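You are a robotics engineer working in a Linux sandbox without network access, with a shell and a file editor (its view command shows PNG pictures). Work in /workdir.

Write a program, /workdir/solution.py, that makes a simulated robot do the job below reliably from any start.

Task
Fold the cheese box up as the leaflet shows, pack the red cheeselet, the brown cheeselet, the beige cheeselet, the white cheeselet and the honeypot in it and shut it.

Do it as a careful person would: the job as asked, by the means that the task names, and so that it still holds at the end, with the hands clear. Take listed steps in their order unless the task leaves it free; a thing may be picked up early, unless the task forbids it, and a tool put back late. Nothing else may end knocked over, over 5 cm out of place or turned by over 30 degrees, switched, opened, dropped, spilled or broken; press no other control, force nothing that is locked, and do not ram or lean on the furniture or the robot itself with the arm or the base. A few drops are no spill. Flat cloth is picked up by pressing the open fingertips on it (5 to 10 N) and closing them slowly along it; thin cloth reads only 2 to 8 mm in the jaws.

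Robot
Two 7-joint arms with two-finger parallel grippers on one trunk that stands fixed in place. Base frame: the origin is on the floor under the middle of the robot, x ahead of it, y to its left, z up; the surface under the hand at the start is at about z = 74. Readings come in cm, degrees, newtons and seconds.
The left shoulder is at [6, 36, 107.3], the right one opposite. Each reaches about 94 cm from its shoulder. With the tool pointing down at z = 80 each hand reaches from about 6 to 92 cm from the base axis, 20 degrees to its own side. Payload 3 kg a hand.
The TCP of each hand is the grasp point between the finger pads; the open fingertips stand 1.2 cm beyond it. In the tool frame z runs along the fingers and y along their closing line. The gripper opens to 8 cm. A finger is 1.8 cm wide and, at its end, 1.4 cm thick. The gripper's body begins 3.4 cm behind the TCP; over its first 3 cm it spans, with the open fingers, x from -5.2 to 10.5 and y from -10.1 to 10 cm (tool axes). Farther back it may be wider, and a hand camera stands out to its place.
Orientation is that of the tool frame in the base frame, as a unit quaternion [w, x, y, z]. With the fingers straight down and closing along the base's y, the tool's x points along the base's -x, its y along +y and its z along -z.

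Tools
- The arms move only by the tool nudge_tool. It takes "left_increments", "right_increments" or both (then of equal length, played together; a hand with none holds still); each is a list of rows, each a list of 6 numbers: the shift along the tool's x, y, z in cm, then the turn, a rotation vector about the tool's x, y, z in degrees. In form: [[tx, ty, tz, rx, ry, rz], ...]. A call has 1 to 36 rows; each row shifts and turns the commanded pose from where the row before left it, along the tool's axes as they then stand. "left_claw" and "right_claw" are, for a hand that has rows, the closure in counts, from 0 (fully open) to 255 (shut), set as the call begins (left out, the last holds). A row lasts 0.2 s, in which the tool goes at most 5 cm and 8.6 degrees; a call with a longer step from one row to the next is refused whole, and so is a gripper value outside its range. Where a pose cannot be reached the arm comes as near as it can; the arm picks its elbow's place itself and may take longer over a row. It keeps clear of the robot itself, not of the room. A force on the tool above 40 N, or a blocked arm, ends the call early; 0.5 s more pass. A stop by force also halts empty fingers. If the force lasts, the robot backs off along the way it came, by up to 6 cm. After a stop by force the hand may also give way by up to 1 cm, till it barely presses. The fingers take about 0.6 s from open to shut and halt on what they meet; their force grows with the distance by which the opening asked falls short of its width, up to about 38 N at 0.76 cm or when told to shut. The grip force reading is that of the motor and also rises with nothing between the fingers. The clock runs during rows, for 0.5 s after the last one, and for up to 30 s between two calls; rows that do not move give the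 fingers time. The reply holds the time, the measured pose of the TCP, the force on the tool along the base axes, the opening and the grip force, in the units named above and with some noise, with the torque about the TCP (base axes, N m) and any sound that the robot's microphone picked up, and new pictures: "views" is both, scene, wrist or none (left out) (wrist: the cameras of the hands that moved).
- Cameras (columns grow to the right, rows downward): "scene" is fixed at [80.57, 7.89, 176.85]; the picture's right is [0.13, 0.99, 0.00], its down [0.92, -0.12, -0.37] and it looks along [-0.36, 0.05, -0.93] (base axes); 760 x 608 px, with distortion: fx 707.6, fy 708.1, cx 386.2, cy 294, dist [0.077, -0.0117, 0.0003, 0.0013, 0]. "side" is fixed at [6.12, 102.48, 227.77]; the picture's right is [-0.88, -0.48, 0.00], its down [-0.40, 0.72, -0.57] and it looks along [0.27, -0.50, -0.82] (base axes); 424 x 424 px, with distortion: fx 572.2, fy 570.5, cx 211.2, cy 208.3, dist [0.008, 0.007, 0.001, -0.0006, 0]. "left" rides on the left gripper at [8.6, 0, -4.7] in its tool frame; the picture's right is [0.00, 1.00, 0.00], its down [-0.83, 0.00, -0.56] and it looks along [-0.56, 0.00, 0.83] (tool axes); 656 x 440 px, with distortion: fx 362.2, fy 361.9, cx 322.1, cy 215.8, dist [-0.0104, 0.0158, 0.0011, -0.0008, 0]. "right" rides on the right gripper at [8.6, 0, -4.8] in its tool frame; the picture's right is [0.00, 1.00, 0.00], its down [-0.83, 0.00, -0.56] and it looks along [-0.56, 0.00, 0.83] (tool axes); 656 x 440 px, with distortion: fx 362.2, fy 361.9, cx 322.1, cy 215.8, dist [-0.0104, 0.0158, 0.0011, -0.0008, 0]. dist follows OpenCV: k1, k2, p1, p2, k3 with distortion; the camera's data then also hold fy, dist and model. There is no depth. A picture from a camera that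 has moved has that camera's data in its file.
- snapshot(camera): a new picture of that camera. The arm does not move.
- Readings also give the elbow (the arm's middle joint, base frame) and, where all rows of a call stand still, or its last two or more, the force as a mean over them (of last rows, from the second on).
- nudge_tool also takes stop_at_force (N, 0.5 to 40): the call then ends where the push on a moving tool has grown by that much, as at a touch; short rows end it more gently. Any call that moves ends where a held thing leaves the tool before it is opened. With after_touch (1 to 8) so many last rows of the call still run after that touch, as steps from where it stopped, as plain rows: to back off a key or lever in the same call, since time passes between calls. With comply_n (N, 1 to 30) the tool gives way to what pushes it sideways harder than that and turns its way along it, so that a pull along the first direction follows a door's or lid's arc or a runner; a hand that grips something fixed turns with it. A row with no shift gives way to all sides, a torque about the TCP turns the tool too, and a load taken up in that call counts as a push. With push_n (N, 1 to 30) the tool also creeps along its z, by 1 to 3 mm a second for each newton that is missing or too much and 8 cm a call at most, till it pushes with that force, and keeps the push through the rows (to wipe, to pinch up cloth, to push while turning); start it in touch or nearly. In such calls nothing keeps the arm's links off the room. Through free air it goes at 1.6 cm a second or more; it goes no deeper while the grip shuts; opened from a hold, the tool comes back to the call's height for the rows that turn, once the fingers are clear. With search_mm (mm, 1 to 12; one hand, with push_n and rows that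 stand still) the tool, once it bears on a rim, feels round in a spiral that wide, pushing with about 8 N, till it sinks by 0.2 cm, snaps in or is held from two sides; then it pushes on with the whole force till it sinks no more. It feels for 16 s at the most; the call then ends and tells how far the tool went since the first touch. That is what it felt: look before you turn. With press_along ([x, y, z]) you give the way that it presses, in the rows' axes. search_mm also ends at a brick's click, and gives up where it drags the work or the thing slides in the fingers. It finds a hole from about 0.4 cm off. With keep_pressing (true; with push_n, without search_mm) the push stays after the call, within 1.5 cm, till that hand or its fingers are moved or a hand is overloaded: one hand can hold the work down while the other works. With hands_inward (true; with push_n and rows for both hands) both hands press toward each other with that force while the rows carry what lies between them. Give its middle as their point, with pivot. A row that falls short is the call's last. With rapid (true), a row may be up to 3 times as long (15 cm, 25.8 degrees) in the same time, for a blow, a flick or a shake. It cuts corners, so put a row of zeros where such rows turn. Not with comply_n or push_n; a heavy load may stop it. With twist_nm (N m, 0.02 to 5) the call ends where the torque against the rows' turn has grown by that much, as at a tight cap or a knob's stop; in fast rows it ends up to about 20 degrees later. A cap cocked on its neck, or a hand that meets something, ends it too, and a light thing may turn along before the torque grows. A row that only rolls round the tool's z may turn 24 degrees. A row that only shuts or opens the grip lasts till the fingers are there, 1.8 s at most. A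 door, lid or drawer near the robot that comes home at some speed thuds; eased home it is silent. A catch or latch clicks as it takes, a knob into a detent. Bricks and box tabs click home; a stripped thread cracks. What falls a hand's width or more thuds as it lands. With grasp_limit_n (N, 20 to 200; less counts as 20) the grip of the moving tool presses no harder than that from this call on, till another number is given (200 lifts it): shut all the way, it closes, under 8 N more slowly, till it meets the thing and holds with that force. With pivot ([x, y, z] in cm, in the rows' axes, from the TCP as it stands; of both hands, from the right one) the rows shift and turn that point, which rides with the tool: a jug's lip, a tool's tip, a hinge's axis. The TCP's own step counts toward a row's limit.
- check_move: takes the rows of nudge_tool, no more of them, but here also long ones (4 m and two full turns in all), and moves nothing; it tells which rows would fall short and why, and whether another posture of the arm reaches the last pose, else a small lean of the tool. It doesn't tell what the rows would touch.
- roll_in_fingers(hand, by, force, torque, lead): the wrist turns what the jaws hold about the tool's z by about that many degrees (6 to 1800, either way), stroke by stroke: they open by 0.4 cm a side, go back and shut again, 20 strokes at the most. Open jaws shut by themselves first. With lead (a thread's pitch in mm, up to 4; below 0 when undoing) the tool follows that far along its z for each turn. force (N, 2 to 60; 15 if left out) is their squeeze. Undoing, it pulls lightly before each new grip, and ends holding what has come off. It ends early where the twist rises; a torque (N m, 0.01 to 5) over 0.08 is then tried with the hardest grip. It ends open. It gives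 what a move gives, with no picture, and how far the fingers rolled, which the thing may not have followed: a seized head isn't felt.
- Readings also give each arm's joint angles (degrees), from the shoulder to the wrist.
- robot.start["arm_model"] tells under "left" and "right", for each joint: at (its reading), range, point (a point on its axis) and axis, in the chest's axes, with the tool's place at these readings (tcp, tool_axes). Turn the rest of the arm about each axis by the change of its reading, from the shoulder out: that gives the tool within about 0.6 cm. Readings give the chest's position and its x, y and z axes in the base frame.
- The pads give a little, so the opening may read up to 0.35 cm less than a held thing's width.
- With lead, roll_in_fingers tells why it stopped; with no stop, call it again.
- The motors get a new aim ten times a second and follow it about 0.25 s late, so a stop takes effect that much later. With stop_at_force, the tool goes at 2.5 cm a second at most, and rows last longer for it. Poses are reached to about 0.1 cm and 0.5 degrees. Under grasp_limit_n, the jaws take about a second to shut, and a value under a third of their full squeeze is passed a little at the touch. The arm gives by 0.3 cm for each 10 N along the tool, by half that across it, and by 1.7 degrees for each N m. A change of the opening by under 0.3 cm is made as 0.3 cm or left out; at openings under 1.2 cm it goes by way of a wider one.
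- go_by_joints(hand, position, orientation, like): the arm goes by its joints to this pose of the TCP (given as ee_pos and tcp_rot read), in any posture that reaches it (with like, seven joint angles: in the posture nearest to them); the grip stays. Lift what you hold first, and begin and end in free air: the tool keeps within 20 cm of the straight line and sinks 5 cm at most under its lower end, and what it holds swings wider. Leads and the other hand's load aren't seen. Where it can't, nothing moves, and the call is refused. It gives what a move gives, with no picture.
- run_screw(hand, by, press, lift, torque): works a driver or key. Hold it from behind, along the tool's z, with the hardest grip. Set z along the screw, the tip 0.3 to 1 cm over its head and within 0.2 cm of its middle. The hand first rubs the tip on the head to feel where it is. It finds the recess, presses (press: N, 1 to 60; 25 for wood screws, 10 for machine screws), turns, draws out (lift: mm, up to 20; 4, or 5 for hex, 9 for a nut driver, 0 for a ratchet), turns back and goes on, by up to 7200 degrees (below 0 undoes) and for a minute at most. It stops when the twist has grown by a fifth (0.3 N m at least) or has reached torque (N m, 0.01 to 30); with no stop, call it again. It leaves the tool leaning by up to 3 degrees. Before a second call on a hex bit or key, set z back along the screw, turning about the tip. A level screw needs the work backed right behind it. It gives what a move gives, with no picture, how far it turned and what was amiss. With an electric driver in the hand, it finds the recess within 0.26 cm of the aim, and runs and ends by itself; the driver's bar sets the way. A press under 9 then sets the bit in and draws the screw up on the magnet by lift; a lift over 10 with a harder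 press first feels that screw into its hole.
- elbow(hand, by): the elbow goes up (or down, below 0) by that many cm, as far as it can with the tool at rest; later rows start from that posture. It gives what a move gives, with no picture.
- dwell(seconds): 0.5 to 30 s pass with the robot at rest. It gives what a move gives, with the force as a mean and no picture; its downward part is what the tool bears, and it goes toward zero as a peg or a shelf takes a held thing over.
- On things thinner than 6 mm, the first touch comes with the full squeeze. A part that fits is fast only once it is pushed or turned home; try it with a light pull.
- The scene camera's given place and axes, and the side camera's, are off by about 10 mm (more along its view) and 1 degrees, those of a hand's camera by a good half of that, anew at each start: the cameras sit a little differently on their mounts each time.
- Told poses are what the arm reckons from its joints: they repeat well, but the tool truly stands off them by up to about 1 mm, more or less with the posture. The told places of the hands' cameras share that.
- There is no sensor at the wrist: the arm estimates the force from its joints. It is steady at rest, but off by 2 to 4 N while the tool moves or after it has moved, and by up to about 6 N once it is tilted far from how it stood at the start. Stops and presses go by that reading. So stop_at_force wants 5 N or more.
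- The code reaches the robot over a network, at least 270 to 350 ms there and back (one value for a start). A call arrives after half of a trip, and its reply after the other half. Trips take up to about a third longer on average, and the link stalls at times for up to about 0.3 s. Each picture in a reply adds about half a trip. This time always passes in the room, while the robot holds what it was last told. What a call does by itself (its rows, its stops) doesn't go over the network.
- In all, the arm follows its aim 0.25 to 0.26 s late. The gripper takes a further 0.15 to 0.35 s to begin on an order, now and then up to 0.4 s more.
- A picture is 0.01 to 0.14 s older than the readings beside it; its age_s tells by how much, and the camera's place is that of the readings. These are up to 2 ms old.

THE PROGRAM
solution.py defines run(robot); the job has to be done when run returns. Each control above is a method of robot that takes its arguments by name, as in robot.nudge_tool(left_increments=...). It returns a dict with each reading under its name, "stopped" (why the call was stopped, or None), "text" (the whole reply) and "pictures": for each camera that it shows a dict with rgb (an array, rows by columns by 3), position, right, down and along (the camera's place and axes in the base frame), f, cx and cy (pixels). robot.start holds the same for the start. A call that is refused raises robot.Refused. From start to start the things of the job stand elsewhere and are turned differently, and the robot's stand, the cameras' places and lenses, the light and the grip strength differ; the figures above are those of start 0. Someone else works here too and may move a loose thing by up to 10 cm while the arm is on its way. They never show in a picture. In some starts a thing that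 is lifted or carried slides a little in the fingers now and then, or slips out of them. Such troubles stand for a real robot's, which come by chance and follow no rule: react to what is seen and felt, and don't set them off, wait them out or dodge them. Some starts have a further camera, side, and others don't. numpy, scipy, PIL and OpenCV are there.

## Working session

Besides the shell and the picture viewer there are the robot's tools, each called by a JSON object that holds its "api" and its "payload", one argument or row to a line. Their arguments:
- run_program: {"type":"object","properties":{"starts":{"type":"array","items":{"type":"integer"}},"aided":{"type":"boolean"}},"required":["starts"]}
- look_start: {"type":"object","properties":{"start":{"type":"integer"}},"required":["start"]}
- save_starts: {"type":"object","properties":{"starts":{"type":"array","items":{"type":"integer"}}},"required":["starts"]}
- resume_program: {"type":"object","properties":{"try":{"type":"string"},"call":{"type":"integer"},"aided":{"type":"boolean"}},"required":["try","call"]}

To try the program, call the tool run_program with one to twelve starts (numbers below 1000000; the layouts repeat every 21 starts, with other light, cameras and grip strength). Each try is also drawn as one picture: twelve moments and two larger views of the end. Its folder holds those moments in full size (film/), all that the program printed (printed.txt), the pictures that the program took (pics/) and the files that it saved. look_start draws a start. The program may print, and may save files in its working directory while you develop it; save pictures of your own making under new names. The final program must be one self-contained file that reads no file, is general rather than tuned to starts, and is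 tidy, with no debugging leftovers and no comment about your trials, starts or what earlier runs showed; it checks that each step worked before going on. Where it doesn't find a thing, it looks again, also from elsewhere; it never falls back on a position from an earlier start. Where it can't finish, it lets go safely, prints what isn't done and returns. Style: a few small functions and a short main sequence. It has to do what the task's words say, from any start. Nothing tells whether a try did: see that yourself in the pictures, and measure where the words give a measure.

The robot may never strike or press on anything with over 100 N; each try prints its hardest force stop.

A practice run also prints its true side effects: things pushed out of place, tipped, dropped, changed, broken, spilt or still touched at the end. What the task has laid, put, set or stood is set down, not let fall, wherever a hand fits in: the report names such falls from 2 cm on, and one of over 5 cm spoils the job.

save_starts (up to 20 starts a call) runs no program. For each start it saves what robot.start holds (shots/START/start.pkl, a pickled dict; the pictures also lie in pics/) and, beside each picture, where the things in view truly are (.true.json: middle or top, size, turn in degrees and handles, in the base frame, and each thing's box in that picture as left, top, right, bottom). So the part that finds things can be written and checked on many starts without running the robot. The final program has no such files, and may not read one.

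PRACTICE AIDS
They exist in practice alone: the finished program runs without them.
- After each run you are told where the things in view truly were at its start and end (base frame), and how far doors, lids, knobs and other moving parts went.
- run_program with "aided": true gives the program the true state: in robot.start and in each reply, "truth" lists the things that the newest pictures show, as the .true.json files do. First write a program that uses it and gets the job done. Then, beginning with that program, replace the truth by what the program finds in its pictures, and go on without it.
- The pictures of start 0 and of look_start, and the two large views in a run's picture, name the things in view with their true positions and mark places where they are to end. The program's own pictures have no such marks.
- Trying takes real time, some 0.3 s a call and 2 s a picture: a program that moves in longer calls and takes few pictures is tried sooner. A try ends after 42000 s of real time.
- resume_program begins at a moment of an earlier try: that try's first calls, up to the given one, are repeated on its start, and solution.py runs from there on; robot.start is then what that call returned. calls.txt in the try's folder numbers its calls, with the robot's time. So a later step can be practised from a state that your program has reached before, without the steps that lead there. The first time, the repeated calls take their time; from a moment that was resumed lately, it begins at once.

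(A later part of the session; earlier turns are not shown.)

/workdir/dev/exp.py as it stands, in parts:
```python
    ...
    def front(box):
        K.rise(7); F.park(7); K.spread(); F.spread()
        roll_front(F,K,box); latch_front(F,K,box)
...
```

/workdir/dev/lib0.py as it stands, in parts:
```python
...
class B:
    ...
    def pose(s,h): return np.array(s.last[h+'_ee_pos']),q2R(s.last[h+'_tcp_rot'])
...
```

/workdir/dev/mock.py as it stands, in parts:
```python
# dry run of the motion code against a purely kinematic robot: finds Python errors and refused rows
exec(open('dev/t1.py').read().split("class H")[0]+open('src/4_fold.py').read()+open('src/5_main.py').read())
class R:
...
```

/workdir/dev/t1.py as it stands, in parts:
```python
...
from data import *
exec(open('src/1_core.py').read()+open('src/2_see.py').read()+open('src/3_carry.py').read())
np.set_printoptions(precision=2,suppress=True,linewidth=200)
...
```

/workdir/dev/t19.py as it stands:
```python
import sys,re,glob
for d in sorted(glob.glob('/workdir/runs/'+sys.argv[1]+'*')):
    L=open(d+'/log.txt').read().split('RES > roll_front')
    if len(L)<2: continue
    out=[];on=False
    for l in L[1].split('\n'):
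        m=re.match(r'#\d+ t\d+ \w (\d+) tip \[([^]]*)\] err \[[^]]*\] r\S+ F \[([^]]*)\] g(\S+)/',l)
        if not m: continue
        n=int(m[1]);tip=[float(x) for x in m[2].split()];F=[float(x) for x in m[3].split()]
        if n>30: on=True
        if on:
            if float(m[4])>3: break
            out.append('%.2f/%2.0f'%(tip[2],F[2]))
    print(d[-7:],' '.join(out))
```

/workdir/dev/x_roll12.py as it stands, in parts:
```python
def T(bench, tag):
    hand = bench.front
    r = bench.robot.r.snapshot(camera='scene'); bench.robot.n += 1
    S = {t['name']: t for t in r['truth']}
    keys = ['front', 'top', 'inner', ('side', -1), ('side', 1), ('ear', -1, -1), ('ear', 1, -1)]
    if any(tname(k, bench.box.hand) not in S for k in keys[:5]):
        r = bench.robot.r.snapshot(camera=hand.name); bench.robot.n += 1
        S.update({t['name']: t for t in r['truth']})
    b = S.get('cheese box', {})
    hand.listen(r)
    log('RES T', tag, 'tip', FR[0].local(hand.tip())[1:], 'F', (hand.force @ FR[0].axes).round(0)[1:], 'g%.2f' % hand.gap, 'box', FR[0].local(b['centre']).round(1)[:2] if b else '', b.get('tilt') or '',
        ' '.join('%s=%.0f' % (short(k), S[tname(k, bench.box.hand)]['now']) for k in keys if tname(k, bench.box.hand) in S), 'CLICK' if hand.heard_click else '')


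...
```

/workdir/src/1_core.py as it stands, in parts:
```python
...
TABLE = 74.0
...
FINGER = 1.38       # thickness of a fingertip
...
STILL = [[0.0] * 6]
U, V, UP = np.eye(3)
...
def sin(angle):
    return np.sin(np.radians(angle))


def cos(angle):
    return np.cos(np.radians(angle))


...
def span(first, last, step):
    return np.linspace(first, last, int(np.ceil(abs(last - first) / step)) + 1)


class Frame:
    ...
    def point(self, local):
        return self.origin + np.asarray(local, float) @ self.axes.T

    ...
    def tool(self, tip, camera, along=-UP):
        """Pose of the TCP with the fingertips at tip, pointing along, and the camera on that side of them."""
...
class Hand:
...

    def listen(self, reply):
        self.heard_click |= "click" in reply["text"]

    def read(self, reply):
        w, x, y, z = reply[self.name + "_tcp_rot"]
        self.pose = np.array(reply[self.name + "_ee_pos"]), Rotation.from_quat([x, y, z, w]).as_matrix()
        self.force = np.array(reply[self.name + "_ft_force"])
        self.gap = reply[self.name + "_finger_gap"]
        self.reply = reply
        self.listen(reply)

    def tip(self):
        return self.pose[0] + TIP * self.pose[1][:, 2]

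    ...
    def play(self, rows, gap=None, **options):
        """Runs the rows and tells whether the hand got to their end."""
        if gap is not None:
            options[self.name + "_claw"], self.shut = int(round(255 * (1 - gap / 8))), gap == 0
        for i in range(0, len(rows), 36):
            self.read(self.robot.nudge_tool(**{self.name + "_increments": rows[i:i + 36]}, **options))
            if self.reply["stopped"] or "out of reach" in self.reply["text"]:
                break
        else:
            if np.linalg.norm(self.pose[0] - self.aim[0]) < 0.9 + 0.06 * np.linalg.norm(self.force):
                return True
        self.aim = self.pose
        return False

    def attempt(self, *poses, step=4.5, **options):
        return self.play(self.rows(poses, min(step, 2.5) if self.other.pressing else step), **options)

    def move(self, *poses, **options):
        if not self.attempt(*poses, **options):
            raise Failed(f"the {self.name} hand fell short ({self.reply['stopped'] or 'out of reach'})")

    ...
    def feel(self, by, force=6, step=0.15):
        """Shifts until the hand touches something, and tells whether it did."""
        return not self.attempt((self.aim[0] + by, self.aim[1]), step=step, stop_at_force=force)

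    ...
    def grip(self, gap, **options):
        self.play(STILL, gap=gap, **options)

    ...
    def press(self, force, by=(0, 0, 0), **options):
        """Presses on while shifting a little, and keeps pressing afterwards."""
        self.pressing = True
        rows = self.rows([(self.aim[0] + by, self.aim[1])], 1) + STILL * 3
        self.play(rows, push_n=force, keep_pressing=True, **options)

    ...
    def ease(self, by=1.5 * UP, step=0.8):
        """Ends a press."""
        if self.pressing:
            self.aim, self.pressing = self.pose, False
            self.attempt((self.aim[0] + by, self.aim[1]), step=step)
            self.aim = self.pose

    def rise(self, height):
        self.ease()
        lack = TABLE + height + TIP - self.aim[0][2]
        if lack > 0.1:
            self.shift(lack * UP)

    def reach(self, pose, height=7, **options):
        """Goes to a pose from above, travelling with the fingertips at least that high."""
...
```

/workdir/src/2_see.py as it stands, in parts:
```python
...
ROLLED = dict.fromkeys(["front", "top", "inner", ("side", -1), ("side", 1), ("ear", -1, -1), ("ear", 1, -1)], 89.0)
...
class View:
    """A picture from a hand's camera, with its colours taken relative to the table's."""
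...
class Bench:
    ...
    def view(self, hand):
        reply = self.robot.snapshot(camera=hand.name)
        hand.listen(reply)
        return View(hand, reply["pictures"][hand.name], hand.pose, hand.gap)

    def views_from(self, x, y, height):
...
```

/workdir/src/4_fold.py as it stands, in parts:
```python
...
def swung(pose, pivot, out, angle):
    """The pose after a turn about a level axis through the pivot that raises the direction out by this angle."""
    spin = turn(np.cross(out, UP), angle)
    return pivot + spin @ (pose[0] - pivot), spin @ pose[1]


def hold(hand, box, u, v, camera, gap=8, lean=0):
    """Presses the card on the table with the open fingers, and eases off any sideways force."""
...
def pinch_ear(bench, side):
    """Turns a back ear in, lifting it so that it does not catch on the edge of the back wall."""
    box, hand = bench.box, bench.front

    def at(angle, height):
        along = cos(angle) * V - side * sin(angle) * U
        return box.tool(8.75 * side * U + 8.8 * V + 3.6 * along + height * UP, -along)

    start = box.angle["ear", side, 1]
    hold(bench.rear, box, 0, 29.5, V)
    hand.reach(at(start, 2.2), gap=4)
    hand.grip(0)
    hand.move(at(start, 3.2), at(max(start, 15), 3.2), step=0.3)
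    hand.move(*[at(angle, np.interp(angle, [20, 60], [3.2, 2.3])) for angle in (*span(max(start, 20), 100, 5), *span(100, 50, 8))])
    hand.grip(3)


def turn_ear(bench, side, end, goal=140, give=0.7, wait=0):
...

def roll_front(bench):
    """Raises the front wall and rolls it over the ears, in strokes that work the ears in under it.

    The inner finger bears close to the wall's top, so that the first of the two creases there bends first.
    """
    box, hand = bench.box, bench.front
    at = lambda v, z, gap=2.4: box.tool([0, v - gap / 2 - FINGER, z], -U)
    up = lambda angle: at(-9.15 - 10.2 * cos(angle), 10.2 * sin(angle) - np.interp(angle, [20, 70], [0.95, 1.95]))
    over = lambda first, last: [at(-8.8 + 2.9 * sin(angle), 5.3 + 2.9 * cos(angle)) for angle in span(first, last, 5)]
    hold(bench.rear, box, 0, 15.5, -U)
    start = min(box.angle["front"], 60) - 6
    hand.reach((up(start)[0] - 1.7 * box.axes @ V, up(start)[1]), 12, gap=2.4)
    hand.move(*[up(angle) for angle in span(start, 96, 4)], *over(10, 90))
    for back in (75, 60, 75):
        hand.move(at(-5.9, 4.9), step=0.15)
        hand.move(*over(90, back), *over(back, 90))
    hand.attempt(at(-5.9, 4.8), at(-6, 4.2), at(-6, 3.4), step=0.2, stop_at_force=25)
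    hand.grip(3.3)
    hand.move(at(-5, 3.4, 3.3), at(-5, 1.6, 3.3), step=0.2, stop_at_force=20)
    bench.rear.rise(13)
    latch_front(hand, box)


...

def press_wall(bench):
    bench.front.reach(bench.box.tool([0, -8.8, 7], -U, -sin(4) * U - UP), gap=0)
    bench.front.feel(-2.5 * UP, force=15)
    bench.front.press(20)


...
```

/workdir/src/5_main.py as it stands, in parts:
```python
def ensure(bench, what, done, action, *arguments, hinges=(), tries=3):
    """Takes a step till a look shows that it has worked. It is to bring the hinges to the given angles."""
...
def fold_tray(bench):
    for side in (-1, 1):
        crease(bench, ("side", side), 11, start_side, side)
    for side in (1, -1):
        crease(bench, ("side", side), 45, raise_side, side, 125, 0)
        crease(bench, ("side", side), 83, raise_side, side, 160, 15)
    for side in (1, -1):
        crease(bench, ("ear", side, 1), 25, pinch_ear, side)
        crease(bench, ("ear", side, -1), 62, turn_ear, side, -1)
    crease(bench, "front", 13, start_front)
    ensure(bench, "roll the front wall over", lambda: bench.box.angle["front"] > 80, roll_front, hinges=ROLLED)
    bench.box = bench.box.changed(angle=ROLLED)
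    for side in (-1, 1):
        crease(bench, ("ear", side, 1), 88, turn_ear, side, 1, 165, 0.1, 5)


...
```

```bash
cd /workdir && python3 - <<'EOF'
s=open('src/1_core.py').read()
s=s.replace('''            if np.linalg.norm(self.pose[0] - self.aim[0]) < 0.9 + 0.06 * np.linalg.norm(self.force):
''','''            if rows is STILL or np.linalg.norm(self.pose[0] - self.aim[0]) < 0.9 + 0.06 * np.linalg.norm(self.force):
''')
open('src/1_core.py','w').write(s)
s=open('src/4_fold.py').read()
s=s.replace('''*span(100, 50, 8))])
    hand.grip(3)
''','''*span(100, 50, 8))])
    bench.rear.ease()
    hand.grip(3)
''')
a=s.index('    at = lambda v, z, gap=2.4'); b=s.index('    hand.grip(3.3)')
s=s[:a]+'''    at = lambda v, z, gap=2.1: box.tool([0, v - gap / 2 - FINGER, z], -U)
    up = lambda angle: at(-9.15 - 10.2 * cos(angle), 10.2 * sin(angle) - np.interp(angle, [20, 70], [0.95, 2.2]))
    over = lambda first, last: [at(-8.8 + 2.65 * sin(angle), 5.3 + 2.65 * cos(angle)) for angle in span(first, last, 6)]
    hold(bench.rear, box, 0, 15.5, -U)
    start = min(box.angle["front"], 60) - 6
    hand.reach((up(start)[0] - 1.7 * box.axes @ V, up(start)[1]), 12, gap=2.1)
    hand.move(*[up(angle) for angle in span(start, 96, 4)], *over(10, 90))
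    for stroke in range(9):
        hand.move(at(-6.15, 4.9), step=0.15)
        if stroke > 2 and hand.force[2] < 9:
            break
        hand.move(*over(90, 54), *over(54, 90))
    hand.attempt(at(-6.2, 3.5), step=0.2)
'''+s[b:]
s=s.replace("hand.move(at(-5, 3.4, 3.3), at(-5, 1.6, 3.3)","hand.move(at(-5, 3.5, 3.3), at(-5, 1.6, 3.3)")
open('src/4_fold.py','w').write(s)
EOF
dev/xx 086_start52 355 <<'EOF'
def fold_tray(bench):
    box, hand = bench.box, bench.front
    at = lambda v, z, gap=3.3: box.tool([0, v - gap / 2 - FINGER, z], -U)
    up = lambda angle: at(-9.15 - 10.2 * cos(angle), 10.2 * sin(angle) - 0.95)
    over = lambda first, last: [at(-8.8 + 3.9 * sin(angle), 5.3 + 3.9 * cos(angle)) for angle in span(first, last, 5)]
    hold(bench.rear, box, 0, 15.5, -U)
    start = min(box.angle["front"], 60) - 6
    hand.reach((up(start)[0] - 1.7 * box.axes @ V, up(start)[1]), 12, gap=3.3)
    hand.move(*[up(angle) for angle in span(start, 96, 4)], *over(10, 90))
    for back in (75, 60, 75):
        hand.move(at(-4.9, 4.8), step=0.15)
        hand.move(*over(90, back), *over(back, 90))
    hand.move(at(-4.9, 4.8), at(-5, 4.2), at(-5, 1.6), step=0.2, stop_at_force=20)
    bench.rear.rise(13)
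    T(bench, 'down')
    at = lambda v, lean=0, z=1.2: box.tool([0, v, z], -U, sin(lean) * V - sin(4) * U - UP)
    hand.attempt(at(-8.4), gap=2.2, step=0.2)
    hand.feel(-0.8 * UP, force=10)
    hand.press(30)
    T(bench, 'pressed2.2')
    for k in range(2):
        for lean in (7, -5, 7, -5, 0):
            hand.aim = hand.pose
            z = hand.tip()[2] - TABLE
            hand.attempt(*[at(-8.4, lean * part, z) for part in (1 / 3, 2 / 3, 1, 1)], push_n=30, keep_pressing=True)
        T(bench, 'rocked2.2')
    hand.ease(0.5 * UP)
    hand.attempt(at(-8.7), gap=0, step=0.2)
    hand.attempt(at(-8.8), gap=1.3)
    hand.feel(-0.8 * UP, force=10)
    hand.press(30)
    T(bench, 'pressed')
    for k in range(2):
        for lean in (7, -5, 7, -5, 0):
            hand.aim = hand.pose
            z = hand.tip()[2] - TABLE
            hand.attempt(*[at(-8.8, lean * part, z) for part in (1 / 3, 2 / 3, 1, 1)], push_n=30, keep_pressing=True)
        T(bench, 'rocked')
    hand.ease()
    hand.grip(8)
    T(bench, 'open')
    raise SystemExit
EOF
```

```text
(no output)
```

{"api": "resume_program", "payload": {
  "try": "086_start52",
  "call": 355,
  "aided": true
}}

```text
start 52: the program ran to its end; ended at 1023 s after 59 calls; force stops 0; side effects: none; picture: runs/091_start52/film.png
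truly, at the start (base frame, cm): cheese box middle [57.8, 5.2, 74.1], turned 133.0 degrees; red cheeselet middle [69.1, 46.4, 75.2], turned 49.0 degrees; cheese box inside top [57.7, 5.1, 74.3], turned 133.0 degrees; brown cheeselet middle [56.3, 41.8, 75.2], turned -52.0 degrees; beige cheeselet middle [70.2, 31.1, 75.2], turned -110.0 degrees; white cheeselet middle [69.7, -37.7, 75.2], turned -136.0 degrees; honeypot middle [62.2, -25.0, 75.5], turned -13.0 degrees; cheese box left back ear middle [57.0, -10.8, 74.1], turned to 0.0 degrees (shut 90.0, open 0.0); cheese box left lid wing middle [48.0, -17.9, 74.1], turned to 0.0 degrees (shut 90.0, open 0.0); cheese box back wall middle [49.4, -2.7, 74.1], turned to -0.0 degrees (shut 90.0, open 0.0); cheese box lid middle [41.3, -10.4, 74.1], turned to 0.0 degrees (shut 90.0, open 0.0); cheese box left side middle [65.4, -2.8, 74.1], turned to 0.0 degrees (shut 90.0, open 0.0); cheese box lid flap middle [33.6, -17.7, 74.1], turned to 0.0 degrees (shut 90.0, open 0.0); cheese box right front ear middle [58.7, 21.4, 74.1], turned to -0.0 degrees (shut 90.0, open 0.0); cheese box right side middle [50.2, 13.3, 74.1], turned to 0.0 degrees (shut 90.0, open 0.0); cheese box right lid wing middle [34.1, -3.3, 74.1], turned to 0.0 degrees (shut 90.0, open 0.0)
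truly, at the end (base frame, cm): cheese box middle [54.2, 4.4, 74.1], turned -173.0 degrees; red cheeselet middle [69.1, 46.4, 75.2], turned 49.0 degrees; cheese box inside top [54.2, 4.2, 74.3], turned -173.0 degrees; brown cheeselet middle [56.3, 41.8, 75.2], turned -52.0 degrees; beige cheeselet middle [72.1, 37.1, 75.2], turned -111.0 degrees; white cheeselet middle [69.0, -41.0, 75.2], turned -136.0 degrees; honeypot middle [56.9, -41.2, 75.5], turned -15.0 degrees; cheese box front wall middle [53.1, 13.5, 76.6], turned to 89.7 degrees (shut 90.0, open 0.0); cheese box inner wall middle [53.2, 12.7, 76.9], turned to 107.3 degrees (shut 90.0, open 0.0); cheese box wall top middle [53.1, 13.2, 79.2], turned to 70.1 degrees (shut 90.0, open 0.0); cheese box right front ear middle [47.4, 12.5, 76.7], turned to 89.6 degrees (shut 90.0, open 0.0); cheese box left front ear middle [58.9, 13.8, 76.7], turned to 89.6 degrees (shut 90.0, open 0.0); cheese box right side middle [45.5, 3.3, 76.6], turned to 88.3 degrees (shut 90.0, open 0.0); cheese box left side middle [62.8, 5.4, 76.6], turned to 88.3 degrees (shut 90.0, open 0.0); cheese box left back ear middle [62.1, -5.5, 76.7], turned to 47.0 degrees (shut 90.0, open 0.0); cheese box right back ear middle [48.8, -7.0, 76.7], turned to 47.5 degrees (shut 90.0, open 0.0)
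truly, parts that move: cheese box left back ear turns from 90 (shut) to 0 (open) degrees: 0 at the start, 0 to 47.2 on the way, 47 at the end; cheese box left lid wing turns from 90 (shut) to 0 (open) degrees: 0 at the start, 0 to 1.3 on the way, 1.3 at the end; cheese box back wall turns from 90 (shut) to 0 (open) degrees: -0 at the start, -1.1 to 0.1 on the way, -0.8 at the end; cheese box lid turns from 90 (shut) to 0 (open) degrees: 0 at the start, -1 to 0 on the way, -1 at the end; cheese box left side turns from 90 (shut) to 0 (open) degrees: 0 at the start, 0 to 88.9 on the way, 88.3 at the end; cheese box lid flap turns from 90 (shut) to 0 (open) degrees: 0 at the start, 0 to 1.4 on the way, 1.4 at the end; cheese box right front ear turns from 90 (shut) to 0 (open) degrees: -0 at the start, -0 to 124.9 on the way, 89.6 at the end; cheese box right side turns from 90 (shut) to 0 (open) degrees: 0 at the start, 0 to 88.9 on the way, 88.3 at the end
```

```bash
cd /workdir && dev/tt 091 150; dev/z 091 36 90 | grep -v "^T"
```

```text
down [-7.82 2.17] F [1 14] g3.38 box [-0.1 -0.4] FR=89 TO=44 IN=103 s-=86 s+=86 e--=89 e+-=89 
pressed2.2 [-8.42 0.92] F [-5 27] g2.27 box [-0.1 -0.3] FR=90 TO=54 IN=108 s-=88 s+=88 e--=90 e+-=91 
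rocked2.2 [-8.32 0.63] F [-4 30] g2.32 box [-0.1 -0.1] FR=89 TO=86 IN=79 s-=89 s+=89 e--=90 e+-=90 
rocked2.2 [-8.33 0.67] F [1 32] g2.30 box [-0.1 -0.1] FR=89 TO=85 IN=80 s-=89 s+=89 e--=90 e+-=90 
pressed [-8.69 0.77] F [-6 29] g1.32 box [-0.1 -0.1] FR=90 TO=69 IN=109 s-=88 s+=88 e--=90 e+-=90 
rocked [-8.7 0.83] F [-5 30] g1.32 box [-0.1 -0.1] FR=90 TO=69 IN=108 s-=88 s+=88 e--=90 e+-=90 
rocked [-8.72 0.8] F [-7 30] g1.32 box [-0.1 -0.1] FR=90 TO=70 IN=107 s-=88 s+=88 e--=90 e+-=90 
open [-8.84 1.04] F [-1 2] g7.99 box [-0.4 -0.1] FR=90 TO=70 IN=107 s-=88 s+=88 e--=90 e+-=90 
#379 t972 L 6 [0.08 -8.44 1.4] F [-0.4 -0.7 1.1] g2.19/3 STOP stopped in row 1 (left hand)
#380 t974 L 4 [0.17 -8.42 0.92] F [-1.6 -5.4 27.3] g2.27/6 
#382 t976 L 4 [0.16 -8.49 1.01] F [1.9 -7.4 30.2] g2.32/8 
#383 t977 L 4 [0.07 -8.46 0.73] F [3.7 -7.7 27.4] g2.27/6 
#384 t979 L 4 [0.04 -8.46 0.79] F [3.3 -8. 30.9] g2.32/7 
#385 t981 L 4 [0.01 -8.31 0.65] F [5. -10.5 31.4] g2.32/7 
#386 t982 L 4 [-0.02 -8.32 0.63] F [3.2 -4.1 30.5] g2.32/7 
#388 t984 L 4 [-0.06 -8.4 0.74] F [2.2 -3.6 32.3] g2.30/7 
#389 t986 L 5 [-0.05 -8.29 0.68] F [-0.2 -4.4 29.5] g2.30/7 
#390 t988 L 4 [-0.03 -8.41 0.74] F [0.1 -1.6 30.8] g2.30/7 
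#391 t990 L 4 [-0.03 -8.33 0.67] F [-3.8 -5.6 33.2] g2.30/6 
#392 t991 L 4 [-0.04 -8.33 0.67] F [0.6 0.8 32.4] g2.30/6 
#394 t993 L 1 [0.03 -8.38 0.72] F [-0.5 -2.5 5.6] g2.13/1 STOP stopped in row 1 (left hand
#395 t995 L 3 [-0.06 -8.69 1.15] F [1.3 -1.8 -0.7] g0.92/35 
#396 t997 L 1 [0.01 -8.83 1.13] F [0.2 -1.1 0.6] g1.32/0 
#397 t999 L 6 [0.02 -8.82 0.83] F [0.4 -1.3 1.3] g1.32/0 TOUCH6
#398 t1000 L 4 [0.11 -8.69 0.77] F [-3.1 -6.1 29.4] g1.32/0 
#400 t1003 L 4 [0.04 -8.72 0.86] F [-1.4 -2.8 31.9] g1.38/2 
#401 t1004 L 4 [0.03 -8.97 0.85] F [-4.4 -9.1 30.6] g1.38/3 
#402 t1006 L 4 [0.06 -8.64 0.82] F [-1.7 -3.8 31.] g1.40/4 
#403 t1008 L 4 [0.05 -8.93 0.83] F [-0.6 -10.8 33.3] g1.35/1 
#404 t1009 L 4 [0.06 -8.7 0.83] F [1.4 -5. 29.7] g1.32/0 
#406 t1012 L 4 [0.07 -8.72 0.84] F [3. -0.3 30.5] g1.35/1 
#407 t1013 L 4 [0.08 -8.92 0.82] F [4.8 -6.3 31.1] g1.38/2 
#408 t1015 L 4 [0.04 -8.69 0.84] F [7.3 -2.1 32.1] g1.38/2 
#409 t1017 L 4 [-0.01 -8.91 0.85] F [4.1 -6.8 30.7] g1.38/1 
#410 t1018 L 4 [-0. -8.72 0.8] F [6.4 -6.6 29.6] g1.32/0 
#412 t1020 L 2 [-0.69 -8.84 1.02] F [-0.3 -0.7 2.7] g1.32/0 
#413 t1022 L 1 [-0.66 -8.84 1.04] F [-0.1 -0.9 2.4] g7.99/0 
```

```bash
cd /workdir; python3 - <<'EOF'
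s=open('dev/x_now.py').read()
a=s.index("    hand.feel(-0.8 * UP, force=10)"); b=s.index("    raise SystemExit")
s=s[:a]+'''    hand.press(30)
    for lean in (7, -5, 7, -5, 0):
        hand.aim = hand.pose
        z = hand.tip()[2] - TABLE
        hand.attempt(*[at(-8.4, lean * part, z) for part in (1 / 3, 2 / 3, 1, 1)], push_n=30, keep_pressing=True)
    T(bench, 'rocked2.2')
    hand.aim = hand.pose
    hand.press(30, box.axes @ (-0.4 * V), gap=0)
    T(bench, 'squeezed')
    hand.grip(1.3)
    hand.press(30)
    T(bench, 'pressed')
    hand.ease()
    hand.grip(8)
    T(bench, 'open')
'''+s[b:]
open('dev/x_now.py','w').write(s)
EOF
dev/build aid 086_start52 355 dev/x_now.py
```

```text
(no output)
```

{"api": "resume_program", "payload": {
  "try": "086_start52",
  "call": 355,
  "aided": true
}}

```text
start 52: the program ran to its end; ended at 992 s after 38 calls; force stops 0; side effects: pw box roll is still touched; picture: runs/092_start52/film.png
truly, at the start (base frame, cm): cheese box middle [57.8, 5.2, 74.1], turned 133.0 degrees; red cheeselet middle [69.1, 46.4, 75.2], turned 49.0 degrees; cheese box inside top [57.7, 5.1, 74.3], turned 133.0 degrees; brown cheeselet middle [56.3, 41.8, 75.2], turned -52.0 degrees; beige cheeselet middle [70.2, 31.1, 75.2], turned -110.0 degrees; white cheeselet middle [69.7, -37.7, 75.2], turned -136.0 degrees; honeypot middle [62.2, -25.0, 75.5], turned -13.0 degrees; cheese box left back ear middle [57.0, -10.8, 74.1], turned to 0.0 degrees (shut 90.0, open 0.0); cheese box left lid wing middle [48.0, -17.9, 74.1], turned to 0.0 degrees (shut 90.0, open 0.0); cheese box back wall middle [49.4, -2.7, 74.1], turned to -0.0 degrees (shut 90.0, open 0.0); cheese box lid middle [41.3, -10.4, 74.1], turned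 to 0.0 degrees (shut 90.0, open 0.0); cheese box left side middle [65.4, -2.8, 74.1], turned to 0.0 degrees (shut 90.0, open 0.0); cheese box lid flap middle [33.6, -17.7, 74.1], turned to 0.0 degrees (shut 90.0, open 0.0); cheese box right front ear middle [58.7, 21.4, 74.1], turned to -0.0 degrees (shut 90.0, open 0.0); cheese box right side middle [50.2, 13.3, 74.1], turned to 0.0 degrees (shut 90.0, open 0.0); cheese box right lid wing middle [34.1, -3.3, 74.1], turned to 0.0 degrees (shut 90.0, open 0.0)
truly, at the end (base frame, cm): cheese box middle [54.1, 4.7, 74.1], turned -174.0 degrees; red cheeselet middle [69.1, 46.4, 75.2], turned 49.0 degrees; cheese box inside top [54.1, 4.6, 74.3], turned -174.0 degrees; brown cheeselet middle [56.3, 41.8, 75.2], turned -52.0 degrees; beige cheeselet middle [72.1, 37.1, 75.2], turned -111.0 degrees; white cheeselet middle [69.0, -41.0, 75.2], turned -136.0 degrees; honeypot middle [56.9, -41.2, 75.5], turned -15.0 degrees; cheese box front wall middle [53.1, 14.0, 76.6], turned to 86.4 degrees (shut 90.0, open 0.0); cheese box inner wall middle [53.4, 11.5, 78.2], turned to 63.5 degrees (shut 90.0, open 0.0); cheese box wall top middle [53.1, 13.9, 79.2], turned to 59.7 degrees (shut 90.0, open 0.0); cheese box left front ear middle [59.0, 14.2, 76.8], turned to 89.2 degrees (shut 90.0, open 0.0); cheese box right front ear middle [47.3, 12.9, 76.8], turned to 89.1 degrees (shut 90.0, open 0.0); cheese box left side middle [62.9, 5.7, 76.6], turned to 86.1 degrees (shut 90.0, open 0.0); cheese box right side middle [45.3, 3.8, 76.6], turned to 85.7 degrees (shut 90.0, open 0.0); cheese box left back ear middle [62.1, -5.1, 76.7], turned to 47.0 degrees (shut 90.0, open 0.0); cheese box right back ear middle [48.5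, -6.6, 76.7], turned to 47.4 degrees (shut 90.0, open 0.0)
truly, parts that move: cheese box left back ear turns from 90 (shut) to 0 (open) degrees: 0 at the start, 0 to 47.2 on the way, 47 at the end; cheese box left lid wing turns from 90 (shut) to 0 (open) degrees: 0 at the start, 0 to 1.3 on the way, 1.3 at the end; cheese box back wall turns from 90 (shut) to 0 (open) degrees: -0 at the start, -1.3 to -0 on the way, -1.3 at the end; cheese box lid turns from 90 (shut) to 0 (open) degrees: 0 at the start, -1.3 to 0 on the way, -1.3 at the end; cheese box left side turns from 90 (shut) to 0 (open) degrees: 0 at the start, 0 to 88.9 on the way, 86.1 at the end; cheese box lid flap turns from 90 (shut) to 0 (open) degrees: 0 at the start, 0 to 1.4 on the way, 1.4 at the end; cheese box right front ear turns from 90 (shut) to 0 (open) degrees: -0 at the start, -0 to 126 on the way, 89.1 at the end; cheese box right side turns from 90 (shut) to 0 (open) degrees: 0 at the start, 0 to 88.9 on the way, 85.7 at the end
```

```bash
cd /workdir && dev/z 092 20 120
```

```text
#374 t966 L 21 [0.09 -7.81 2.21] F [1.8 3.7 14.9] g3.38/3 
#375 t968 R 2 [-0.14 15.57 1.09] F [1.5 -0. -1.8] g7.97/0 
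#376 t970 R 3 [-0.21 15.61 13.07] F [0.7 0.9 -0.6] g7.97/0 
T down [-7.81 2.21] F [4. 15.] g3.38 box [-0.2 -0.4] FR=89 TO=45 IN=103 s-=86 s+=86 e--=89 e+-=89 
#378 t972 L 3 [-0.03 -8.45 1.33] F [0.5 0.6 2.3] g2.24/3 STOP stopped in row 3 (left hand): the held thing left the tool
#379 t974 L 4 [0.06 -8.42 0.93] F [-2.4 -6.1 27.3] g2.35/6 
#380 t976 L 4 [0.07 -8.49 1.03] F [-3.7 -8.5 33.4] g2.40/8 
#381 t977 L 4 [0.03 -8.41 0.69] F [-1.1 -7.3 28.8] g2.35/6 
#382 t979 L 4 [0.06 -8.5 0.79] F [-0.7 -7.8 29.4] g2.35/6 
#383 t981 L 4 [0.04 -8.36 0.67] F [0.4 -10.8 33.5] g2.35/6 
#384 t982 L 4 [0.03 -8.34 0.63] F [5.5 -4.8 29.8] g2.38/7 
T rocked2.2 [-8.34 0.63] F [-5. 30.] g2.38 box [-0. -0.2] FR=89 TO=87 IN=77 s-=89 s+=89 e--=90 e+-=90 
#386 t984 L 4 [0.03 -8.38 0.64] F [4.1 2.5 28.3] g2.27/31 
T squeezed [-8.38 0.64] F [2. 28.] g2.27 box [-0. -0.2] FR=89 TO=86 IN=78 s-=89 s+=89 e--=90 e+-=90 
#388 t986 L 1 [0.02 -8.4 0.65] F [3.2 1.5 28.8] g2.24/30 
#389 t988 L 4 [0.01 -8.42 0.66] F [3.7 1.1 31.7] g2.19/29 
T pressed [-8.42 0.66] F [1. 32.] g2.19 box [-0. -0.2] FR=89 TO=85 IN=80 s-=89 s+=89 e--=90 e+-=90 
#391 t990 L 2 [-0.45 -8.75 0.85] F [0.2 -0.8 1.7] g0.92/35 STOP stopped in row 2 (left hand): the held thing left the to
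#392 t992 L 1 [-0.39 -8.76 0.96] F [-0. -1.7 4.1] g7.97/0 
T open [-8.76 0.96] F [-2. 4.] g7.97 box [-0.5 -0.4] FR=86 TO=60 IN=64 s-=86 s+=86 e--=89 e+-=89 
```

```bash
cd /workdir; for d in runs/076* runs/081* runs/083*; do echo -n "$(basename $d):$(grep -c 'click' $d/log.txt)/$(grep -c '> roll_front' $d/log.txt) "; done; echo; for d in runs/090*; do awk '/T down/{p=1} p{print}' $d/log.txt | grep -E "^#.* [LR] 4 .*g1\.[0-9]" | sed -E 's/.*tip \[([^]]*)\].* F \[([^]]*)\] g.*/\1 \2/' | awk '$6>15{printf "%s/%s ", $3, $6}'; echo -n "| "; done
```

```text
076_start0:1/1 076_start17:1/1 076_start19:1/1 076_start3:1/1 076_start4:1/1 076_start5:1/1 081_start22:0/0 081_start23:1/1 081_start29:1/1 081_start33:1/1 081_start36:1/1 081_start37:1/1 081_start39:1/1 083_start43:1/1 083_start44:0/3 083_start48:3/1 083_start49:0/3 083_start50:1/1 083_start51:1/1 083_start52:0/3 083_start53:1/1 083_start55:1/1 083_start56:1/1 083_start60:1/1 083_start61:0/3 
0.61/19.1 | 0.61/27.2 | 0.56/19. | 0.66/18.5 | 0.57/19.2 | 0.6/19.6 | 0.63/19.6 | 0.62/20.4 | 0.66/18.2 | 0.84/21.3 0.84/23.9 0.84/28.4 0.8/27.7 | 0.61/18.1 | 0.62/18.3 | 
```

```bash
cd /workdir && python3 - <<'EOF'
s=open('src/1_core.py').read()
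s=s.replace('''    def listen(self, reply):
        self.heard_click |= "click" in reply["text"]

''','').replace('''        self.listen(reply)
''','''        self.heard_click |= "click" in reply["text"]
''')
open('src/1_core.py','w').write(s)
s=open('src/2_see.py').read()
s=s.replace('''        reply = self.robot.snapshot(camera=hand.name)
        hand.listen(reply)
        return View(hand, reply["pictures"][hand.name], hand.pose, hand.gap)
''','''        return View(hand, self.robot.snapshot(camera=hand.name)["pictures"][hand.name], hand.pose, hand.gap)
''')
open('src/2_see.py','w').write(s)
s=open('src/4_fold.py').read()
a=s.index('def roll_front'); b=s.index('def press_wall')
s=s[:a]+'''def astride(box, v, z, gap=2.1):
    """The pose with the fingers across the front wall, and the back of the inner one at v."""
    return box.tool([0, v - gap / 2 - FINGER, z], -U)


def over_front(box, first, last):
    return [astride(box, -8.8 + 2.65 * sin(angle), 5.3 + 2.65 * cos(angle)) for angle in span(first, last, 6)]


def raise_front(hand, box):
    """Raises the front wall and bends it over the ears; if it is bent already and has sprung back, it is only raised."""
    start = box.angle["front"] - 6
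    if box.angle["top"] + box.angle["inner"] > 60:
        tipped = lambda angle: swung(astride(box, -6.15, 4.3), box.point(-9.15 * V), box.axes @ V, angle)
        way = [(tipped(angle)[0], tipped(min(angle, 20))[1]) for angle in span(np.clip(90 - start, 1, 45), 0, 4)]
        hand.reach((way[0][0] + 3 * UP, way[0][1]), 12, gap=2.1)
        return hand.move(*way, step=0.5, stop_at_force=20)
    way = [astride(box, -9.15 - 10.2 * cos(angle), 10.2 * sin(angle) - np.interp(angle, [20, 70], [0.95, 2.2]))
           for angle in span(min(start, 54), 96, 4)]
    hand.reach((way[0][0] - 1.7 * box.axes @ V, way[0][1]), 12, gap=2.1)
    hand.move(*way, *over_front(box, 10, 90))


def roll_front(bench):
    """Rolls the front wall down in strokes that work the ears in under it, pressing close to its top so that it bends there."""
    box, hand = bench.box, bench.front
    hold(bench.rear, box, 0, 15.5, -U)
    raise_front(hand, box)
    for stroke in range(9):
        hand.move(astride(box, -6.15, 4.9), step=0.15)
        if stroke > 2 and hand.force[2] < 9:
            break
        hand.move(*over_front(box, 90, 54), *over_front(box, 54, 90))
    hand.attempt(astride(box, -6.2, 3.5), step=0.2)
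    hand.grip(3.3)
    hand.attempt(astride(box, -5, 3.5, 3.3), astride(box, -5, 1.6, 3.3), step=0.2)
    bench.rear.rise(13)
    latch_front(hand, box)


def latch_front(hand, box):
    """Squeezes and rocks the doubled wall, which lies between the fingers, and presses it down till its tabs click."""
    at = lambda v, lean=0: box.tool([0, v, 1.2], -U, sin(lean) * V - sin(4) * U - UP)
    hand.attempt(at(-8.4), gap=2.2, step=0.2)
    for force in (20, 26, 30):
        hand.attempt(at(-8.7), gap=0, step=0.2)
        for lean in (8, -3, 8, -3):
            hand.attempt(*[at(-8.8, lean * part) for part in (1 / 3, 2 / 3, 1, 1)])
        hand.attempt(at(-8.8), gap=1.3)
        hand.feel(-0.8 * UP, force=10)
        hand.press(force)
        hand.grip(0)
        hand.grip(1.3)
        hand.ease()
        if hand.heard_click:
            break
    hand.grip(8)


'''+s[b:]
open('src/4_fold.py','w').write(s)
s=open('src/5_main.py').read()
s=s.replace('''    ensure(bench, "roll the front wall over", lambda: bench.box.angle["front"] > 80, roll_front, hinges=ROLLED)
''','''    bench.front.heard_click = False
    ensure(bench, "roll the front wall over till it clicks", lambda: bench.front.heard_click, roll_front, hinges=ROLLED)
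''')
open('src/5_main.py','w').write(s)
for f in ('dev/x_head.txt','dev/x_roll12.py'):
    s=open(f).read().replace("    hand.listen(r)\n",""); open(f,'w').write(s)
EOF
dev/xx 086_start52 355 <<'EOF'
BENCH=[]
_latch = latch_front
def latch_front(hand, box):
    T(BENCH[0], 'down')
    BENCH.append(1)
    if len(BENCH) == 2:
        hand.grip(8); return
    _latch(hand, box)
    T(BENCH[0], 'open')
_rf = raise_front
def raise_front(hand, box):
    _rf(hand, box)
    if len(BENCH) > 1: T(BENCH[0], 'raised')

def fold_tray(bench):
    BENCH.append(bench)
    ensure(bench, "roll the front wall over till it clicks", lambda: bench.front.heard_click, roll_front, hinges=ROLLED)
    raise SystemExit
EOF
```

```text
(no output)
```

{"api": "resume_program", "payload": {
  "try": "086_start52",
  "call": 355,
  "aided": true
}}

```text
start 52: the program ran to its end; ended at 1099 s after 73 calls; force stops 0; side effects: none; picture: runs/093_start52/film.png
truly, at the start (base frame, cm): cheese box middle [57.8, 5.2, 74.1], turned 133.0 degrees; red cheeselet middle [69.1, 46.4, 75.2], turned 49.0 degrees; cheese box inside top [57.7, 5.1, 74.3], turned 133.0 degrees; brown cheeselet middle [56.3, 41.8, 75.2], turned -52.0 degrees; beige cheeselet middle [70.2, 31.1, 75.2], turned -110.0 degrees; white cheeselet middle [69.7, -37.7, 75.2], turned -136.0 degrees; honeypot middle [62.2, -25.0, 75.5], turned -13.0 degrees; cheese box left back ear middle [57.0, -10.8, 74.1], turned to 0.0 degrees (shut 90.0, open 0.0); cheese box left lid wing middle [48.0, -17.9, 74.1], turned to 0.0 degrees (shut 90.0, open 0.0); cheese box back wall middle [49.4, -2.7, 74.1], turned to -0.0 degrees (shut 90.0, open 0.0); cheese box lid middle [41.3, -10.4, 74.1], turned to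 0.0 degrees (shut 90.0, open 0.0); cheese box left side middle [65.4, -2.8, 74.1], turned to 0.0 degrees (shut 90.0, open 0.0); cheese box lid flap middle [33.6, -17.7, 74.1], turned to 0.0 degrees (shut 90.0, open 0.0); cheese box right front ear middle [58.7, 21.4, 74.1], turned to -0.0 degrees (shut 90.0, open 0.0); cheese box right side middle [50.2, 13.3, 74.1], turned to 0.0 degrees (shut 90.0, open 0.0); cheese box right lid wing middle [34.1, -3.3, 74.1], turned to 0.0 degrees (shut 90.0, open 0.0)
truly, at the end (base frame, cm): cheese box middle [54.6, 4.6, 74.2], turned -174.0 degrees; red cheeselet middle [69.1, 46.4, 75.2], turned 49.0 degrees; cheese box inside top [54.6, 4.5, 74.3], turned -174.0 degrees; brown cheeselet middle [56.3, 41.8, 75.2], turned -52.0 degrees; beige cheeselet middle [72.1, 37.1, 75.2], turned -111.0 degrees; white cheeselet middle [69.0, -41.0, 75.2], turned -136.0 degrees; honeypot middle [56.9, -41.2, 75.5], turned -15.0 degrees; cheese box inner wall middle [53.5, 14.9, 80.3], turned to 26.7 degrees (shut 90.0, open 0.0); cheese box wall top middle [53.3, 16.7, 78.3], turned to 56.7 degrees (shut 90.0, open 0.0); cheese box lid flap middle [58.1, -28.5, 74.2], turned to 1.4 degrees (shut 90.0, open 0.0); cheese box front wall middle [53.4, 15.3, 76.1], turned to 51.3 degrees (shut 90.0, open 0.0); cheese box right lid wing middle [47.0, -19.4, 74.2], turned to 1.3 degrees (shut 90.0, open 0.0); cheese box left front ear middle [59.6, 14.4, 76.9], turned to 82.4 degrees (shut 90.0, open 0.0); cheese box right front ear middle [47.5, 13.2, 76.9], turned to 82.0 degrees (shut 90.0, open 0.0); cheese box lid middle [57.0, -18.0, 74.1], turned to 0.0 degrees (shut 90.0, open 0.0); cheese box left lid wing middle [67.1, -17.2, 74.2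], turned to 1.3 degrees (shut 90.0, open 0.0)
truly, parts that move: cheese box left back ear turns from 90 (shut) to 0 (open) degrees: 0 at the start, 0 to 47.2 on the way, 47.1 at the end; cheese box left lid wing turns from 90 (shut) to 0 (open) degrees: 0 at the start, 0 to 1.3 on the way, 1.3 at the end; cheese box back wall turns from 90 (shut) to 0 (open) degrees: -0 at the start, -0 to 0.2 on the way, -0 at the end; cheese box lid turns from 90 (shut) to 0 (open) degrees: 0 at the start, -0.3 to 0 on the way, 0 at the end; cheese box left side turns from 90 (shut) to 0 (open) degrees: 0 at the start, 0 to 89.9 on the way, 83.8 at the end; cheese box lid flap turns from 90 (shut) to 0 (open) degrees: 0 at the start, 0 to 1.4 on the way, 1.4 at the end; cheese box right front ear turns from 90 (shut) to 0 (open) degrees: -0 at the start, -0 to 112.6 on the way, 82 at the end; cheese box right side turns from 90 (shut) to 0 (open) degrees: 0 at the start, 0 to 89.9 on the way, 83.3 at the end
To roll the front wall over till it clicks: the left hand fell short (stopped in row 8 (left hand): the force on the tool changed by as much as was asked; the commanded pose now lies on the row's line, as far along as the tool got).
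To roll the front wall over till it clicks: the left hand fell short (stopped in row 15 (left hand): the force on the tool changed by as much as was asked; the commanded pose now lies on the row's line, as far along as the tool got).
Stopped: could not roll the front wall over till it clicks. Not done: fold the tray, fold the lid, pack the box, shut the box.
```

```bash
cd /workdir && python3 dev/t19.py 093; dev/q 093 1200; dev/z 093 60 100 | awk '/roll_front/{p=1} p' | sed -n 8,22p
```

```text
start52 5.74/14 5.56/18 5.59/ 9 5.22/10 5.44/ 6 5.21/ 9 5.40/ 6 5.14/ 8 3.97/14
== 093_start52
> roll_front
T down tip [-8.03 1.68] F [1. 5.] g3.32 box [-0.1 -0.5] FR=88 TO=96 IN=50 s-=90 s+=90 e--=90 e+-=90  #388 [54.6 4.7 186.1] FR=51 TO=57(-57) IN=27(+62) s-~85 e--=82(+9) s+~86 e+-=82(+8) ; roll_front
PRINT To roll the front wall over till it clicks: the left hand fell short (stopped in row 8 (left hand): the force on the tool changed by as much as was asked; the commanded pose now lies on the row's line, as far along as the tool got).
quality 0.79 #408 [54.6 4.7 186.1] FR=50(+3) TO=57(-59) IN=27(+61) s-~84 e--=82(-8) s+~85 e+-=82(+7) ; roll_front
PRINT To roll the front wall over till it clicks: the left hand fell short (stopped in row 15 (left hand): the force on the tool changed by as much as was asked; the commanded pose now lies on the row's line, as far along as the tool got). #428 [54.7 4.6 185.9] FR=51 TO=57(-60) IN=27(+61) s-~84 e--=82(+9) s+~85 e+-=82(+9) 
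PRINT Stopped: could not roll the front wall over till it clicks. Not done: fold the tray, fold the lid, pack the box, shut the box.
END call 428
#395 t1020 L 12 [0.06 -12.08 12.09] F [-0.5 -1.9 1.9] g2.08/0 
#396 t1022 L 3 [-0.01 -12.15 6.29] F [-1.1 -2. 2.9] g2.08/0 
#397 t1024 L 18 [0.02 -12.24 4.34] F [-1.1 -2.6 4.5] g2.08/0 TOUCH8
PRINT To roll the front wall over till it clicks: the left hand fell short (stopped in row 8 (left h
#398 t1026 L 1 [0.02 -12.21 4.37] F [-1.4 -1.5 3.6] g3.56/0 
#399 t1028 L 5 [0.01 -13.98 8.9] F [0.7 -1.9 1.6] g3.56/0 
#400 t1030 R 2 [-0.03 15.58 1.19] F [1.3 0.5 -2.5] g7.97/0 
#401 t1032 R 5 [-0.1 15.61 6.1] F [0.9 0.3 -2.3] g7.97/0 
#402 t1033 L 4 [0. -13.9 23.96] F [-0.9 -0.2 1.1] g3.56/0 
#403 t1037 L 12 [0.5 -28.27 29.95] F [-1.1 -1.2 0.2] g7.97/0 
#404 t1038 R 1 [-0.12 15.62 6.9] F [2.2 0. -1.] g7.97/0 
#405 t1040 R 4 [-0.03 15.52 23.93] F [1.1 0.4 -1.1] g7.97/0 
#406 t1042 R 10 [-6.51 37.17 30.] F [1.4 -0.5 -1.5] g7.97/0 
quality 0.79
look #408 t1042 [54.6 4.7 186.1] FR=50(+3) TO=57(-59) IN=27(+61) s-~84 e--=82(-8) s+~85 e+-=82(+7) 
```

```bash
cd /workdir && python3 - <<'EOF'
s=open('src/4_fold.py').read()
a=s.index('def raise_front'); b=s.index('def roll_front')
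s=s[:a]+'''def raise_front(hand, box):
    """Raises the front wall and bends it over the ears; if it is bent already and has sprung back, it is only raised."""
    start = min(box.angle["front"] - 6, 80)
    if box.angle["top"] + box.angle["inner"] > 60:
        way = [astride(box, -9.15 + 3 * sin(angle) - 4.7 * cos(angle), 0.15 + 3 * cos(angle) + 4.7 * sin(angle))
               for angle in span(start, 90, 3)]
    else:
        way = [astride(box, -9.15 - 10.2 * cos(angle), 10.2 * sin(angle) - np.interp(angle, [20, 70], [0.95, 2.2]))
               for angle in span(start, 96, 4)] + over_front(box, 10, 90)
    hand.reach((way[0][0] - 1.7 * box.axes @ V, way[0][1]), 12, gap=2.1)
    hand.move(*way, step=0.9)


'''+s[b:]
open('src/4_fold.py','w').write(s)
EOF
dev/build aid 086_start52 355 dev/x_now.py
```

```text
(no output)
```

{"api": "resume_program", "payload": {
  "try": "086_start52",
  "call": 355,
  "aided": true
}}

```text
start 52: the program ran to its end; ended at 1299 s after 180 calls; force stops 12, the hardest at 55 N; side effects: none; picture: runs/094_start52/film.png
truly, at the start (base frame, cm): cheese box middle [57.8, 5.2, 74.1], turned 133.0 degrees; red cheeselet middle [69.1, 46.4, 75.2], turned 49.0 degrees; cheese box inside top [57.7, 5.1, 74.3], turned 133.0 degrees; brown cheeselet middle [56.3, 41.8, 75.2], turned -52.0 degrees; beige cheeselet middle [70.2, 31.1, 75.2], turned -110.0 degrees; white cheeselet middle [69.7, -37.7, 75.2], turned -136.0 degrees; honeypot middle [62.2, -25.0, 75.5], turned -13.0 degrees; cheese box left back ear middle [57.0, -10.8, 74.1], turned to 0.0 degrees (shut 90.0, open 0.0); cheese box left lid wing middle [48.0, -17.9, 74.1], turned to 0.0 degrees (shut 90.0, open 0.0); cheese box back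 wall middle [49.4, -2.7, 74.1], turned to -0.0 degrees (shut 90.0, open 0.0); cheese box lid middle [41.3, -10.4, 74.1], turned to 0.0 degrees (shut 90.0, open 0.0); cheese box left side middle [65.4, -2.8, 74.1], turned to 0.0 degrees (shut 90.0, open 0.0); cheese box lid flap middle [33.6, -17.7, 74.1], turned to 0.0 degrees (shut 90.0, open 0.0); cheese box right front ear middle [58.7, 21.4, 74.1], turned to -0.0 degrees (shut 90.0, open 0.0); cheese box right side middle [50.2, 13.3, 74.1], turned to 0.0 degrees (shut 90.0, open 0.0); cheese box right lid wing middle [34.1, -3.3, 74.1], turned to 0.0 degrees (shut 90.0, open 0.0)
truly, at the end (base frame, cm): cheese box middle [55.5, -2.9, 74.1], turned -174.0 degrees; red cheeselet middle [69.1, 46.4, 75.2], turned 49.0 degrees; cheese box inside top [55.5, -3.1, 74.3], turned -174.0 degrees; brown cheeselet middle [56.3, 41.8, 75.2], turned -52.0 degrees; beige cheeselet middle [72.1, 37.1, 75.2], turned -111.0 degrees; white cheeselet middle [72.7, -45.1, 75.2], turned -106.0 degrees; honeypot middle [57.4, -53.2, 75.5], turned 14.0 degrees; cheese box right lid wing middle [47.9, -26.9, 74.2], turned to 1.2 degrees (shut 90.0, open 0.0); cheese box lid flap middle [59.0, -36.1, 74.2], turned to 0.7 degrees (shut 90.0, open 0.0); cheese box lid middle [57.9, -25.5, 74.2], turned to -0.3 degrees (shut 90.0, open 0.0); cheese box right back ear middle [49.4, -14.3, 77.0], turned to 46.9 degrees (shut 90.0, open 0.0); cheese box left lid wing middle [68.0, -24.8, 74.2], turned to 1.1 degrees (shut 90.0, open 0.0); cheese box back wall middle [56.7, -14.5, 74.2], turned to 0.2 degrees (shut 90.0, open 0.0); cheese box left back ear middle [63.8, -12.8, 77.0], turned to 46.4 degrees (shut 90.0, open 0.0); cheese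 box wall top middle [54.1, 10.9, 75.3], turned to 91.8 degrees (shut 90.0, open 0.0); cheese box inner wall middle [54.3, 8.5, 75.1], turned to 90.6 degrees (shut 90.0, open 0.0)
truly, parts that move: cheese box left back ear turns from 90 (shut) to 0 (open) degrees: 0 at the start, 0 to 47.2 on the way, 46.4 at the end; cheese box left lid wing turns from 90 (shut) to 0 (open) degrees: 0 at the start, 0 to 1.3 on the way, 1.1 at the end; cheese box back wall turns from 90 (shut) to 0 (open) degrees: -0 at the start, -0 to 0.4 on the way, 0.2 at the end; cheese box lid turns from 90 (shut) to 0 (open) degrees: 0 at the start, -0.3 to 0 on the way, -0.3 at the end; cheese box left side turns from 90 (shut) to 0 (open) degrees: 0 at the start, 0 to 90.7 on the way, 77.6 at the end; cheese box lid flap turns from 90 (shut) to 0 (open) degrees: 0 at the start, 0 to 1.4 on the way, 0.7 at the end; cheese box right front ear turns from 90 (shut) to 0 (open) degrees: -0 at the start, -0 to 129.9 on the way, 79 at the end; cheese box right side turns from 90 (shut) to 0 (open) degrees: 0 at the start, 0 to 90.7 on the way, 76.5 at the end
Stopped: could not roll the front wall over till it clicks. Not done: fold the tray, fold the lid, pack the box, shut the box.
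```

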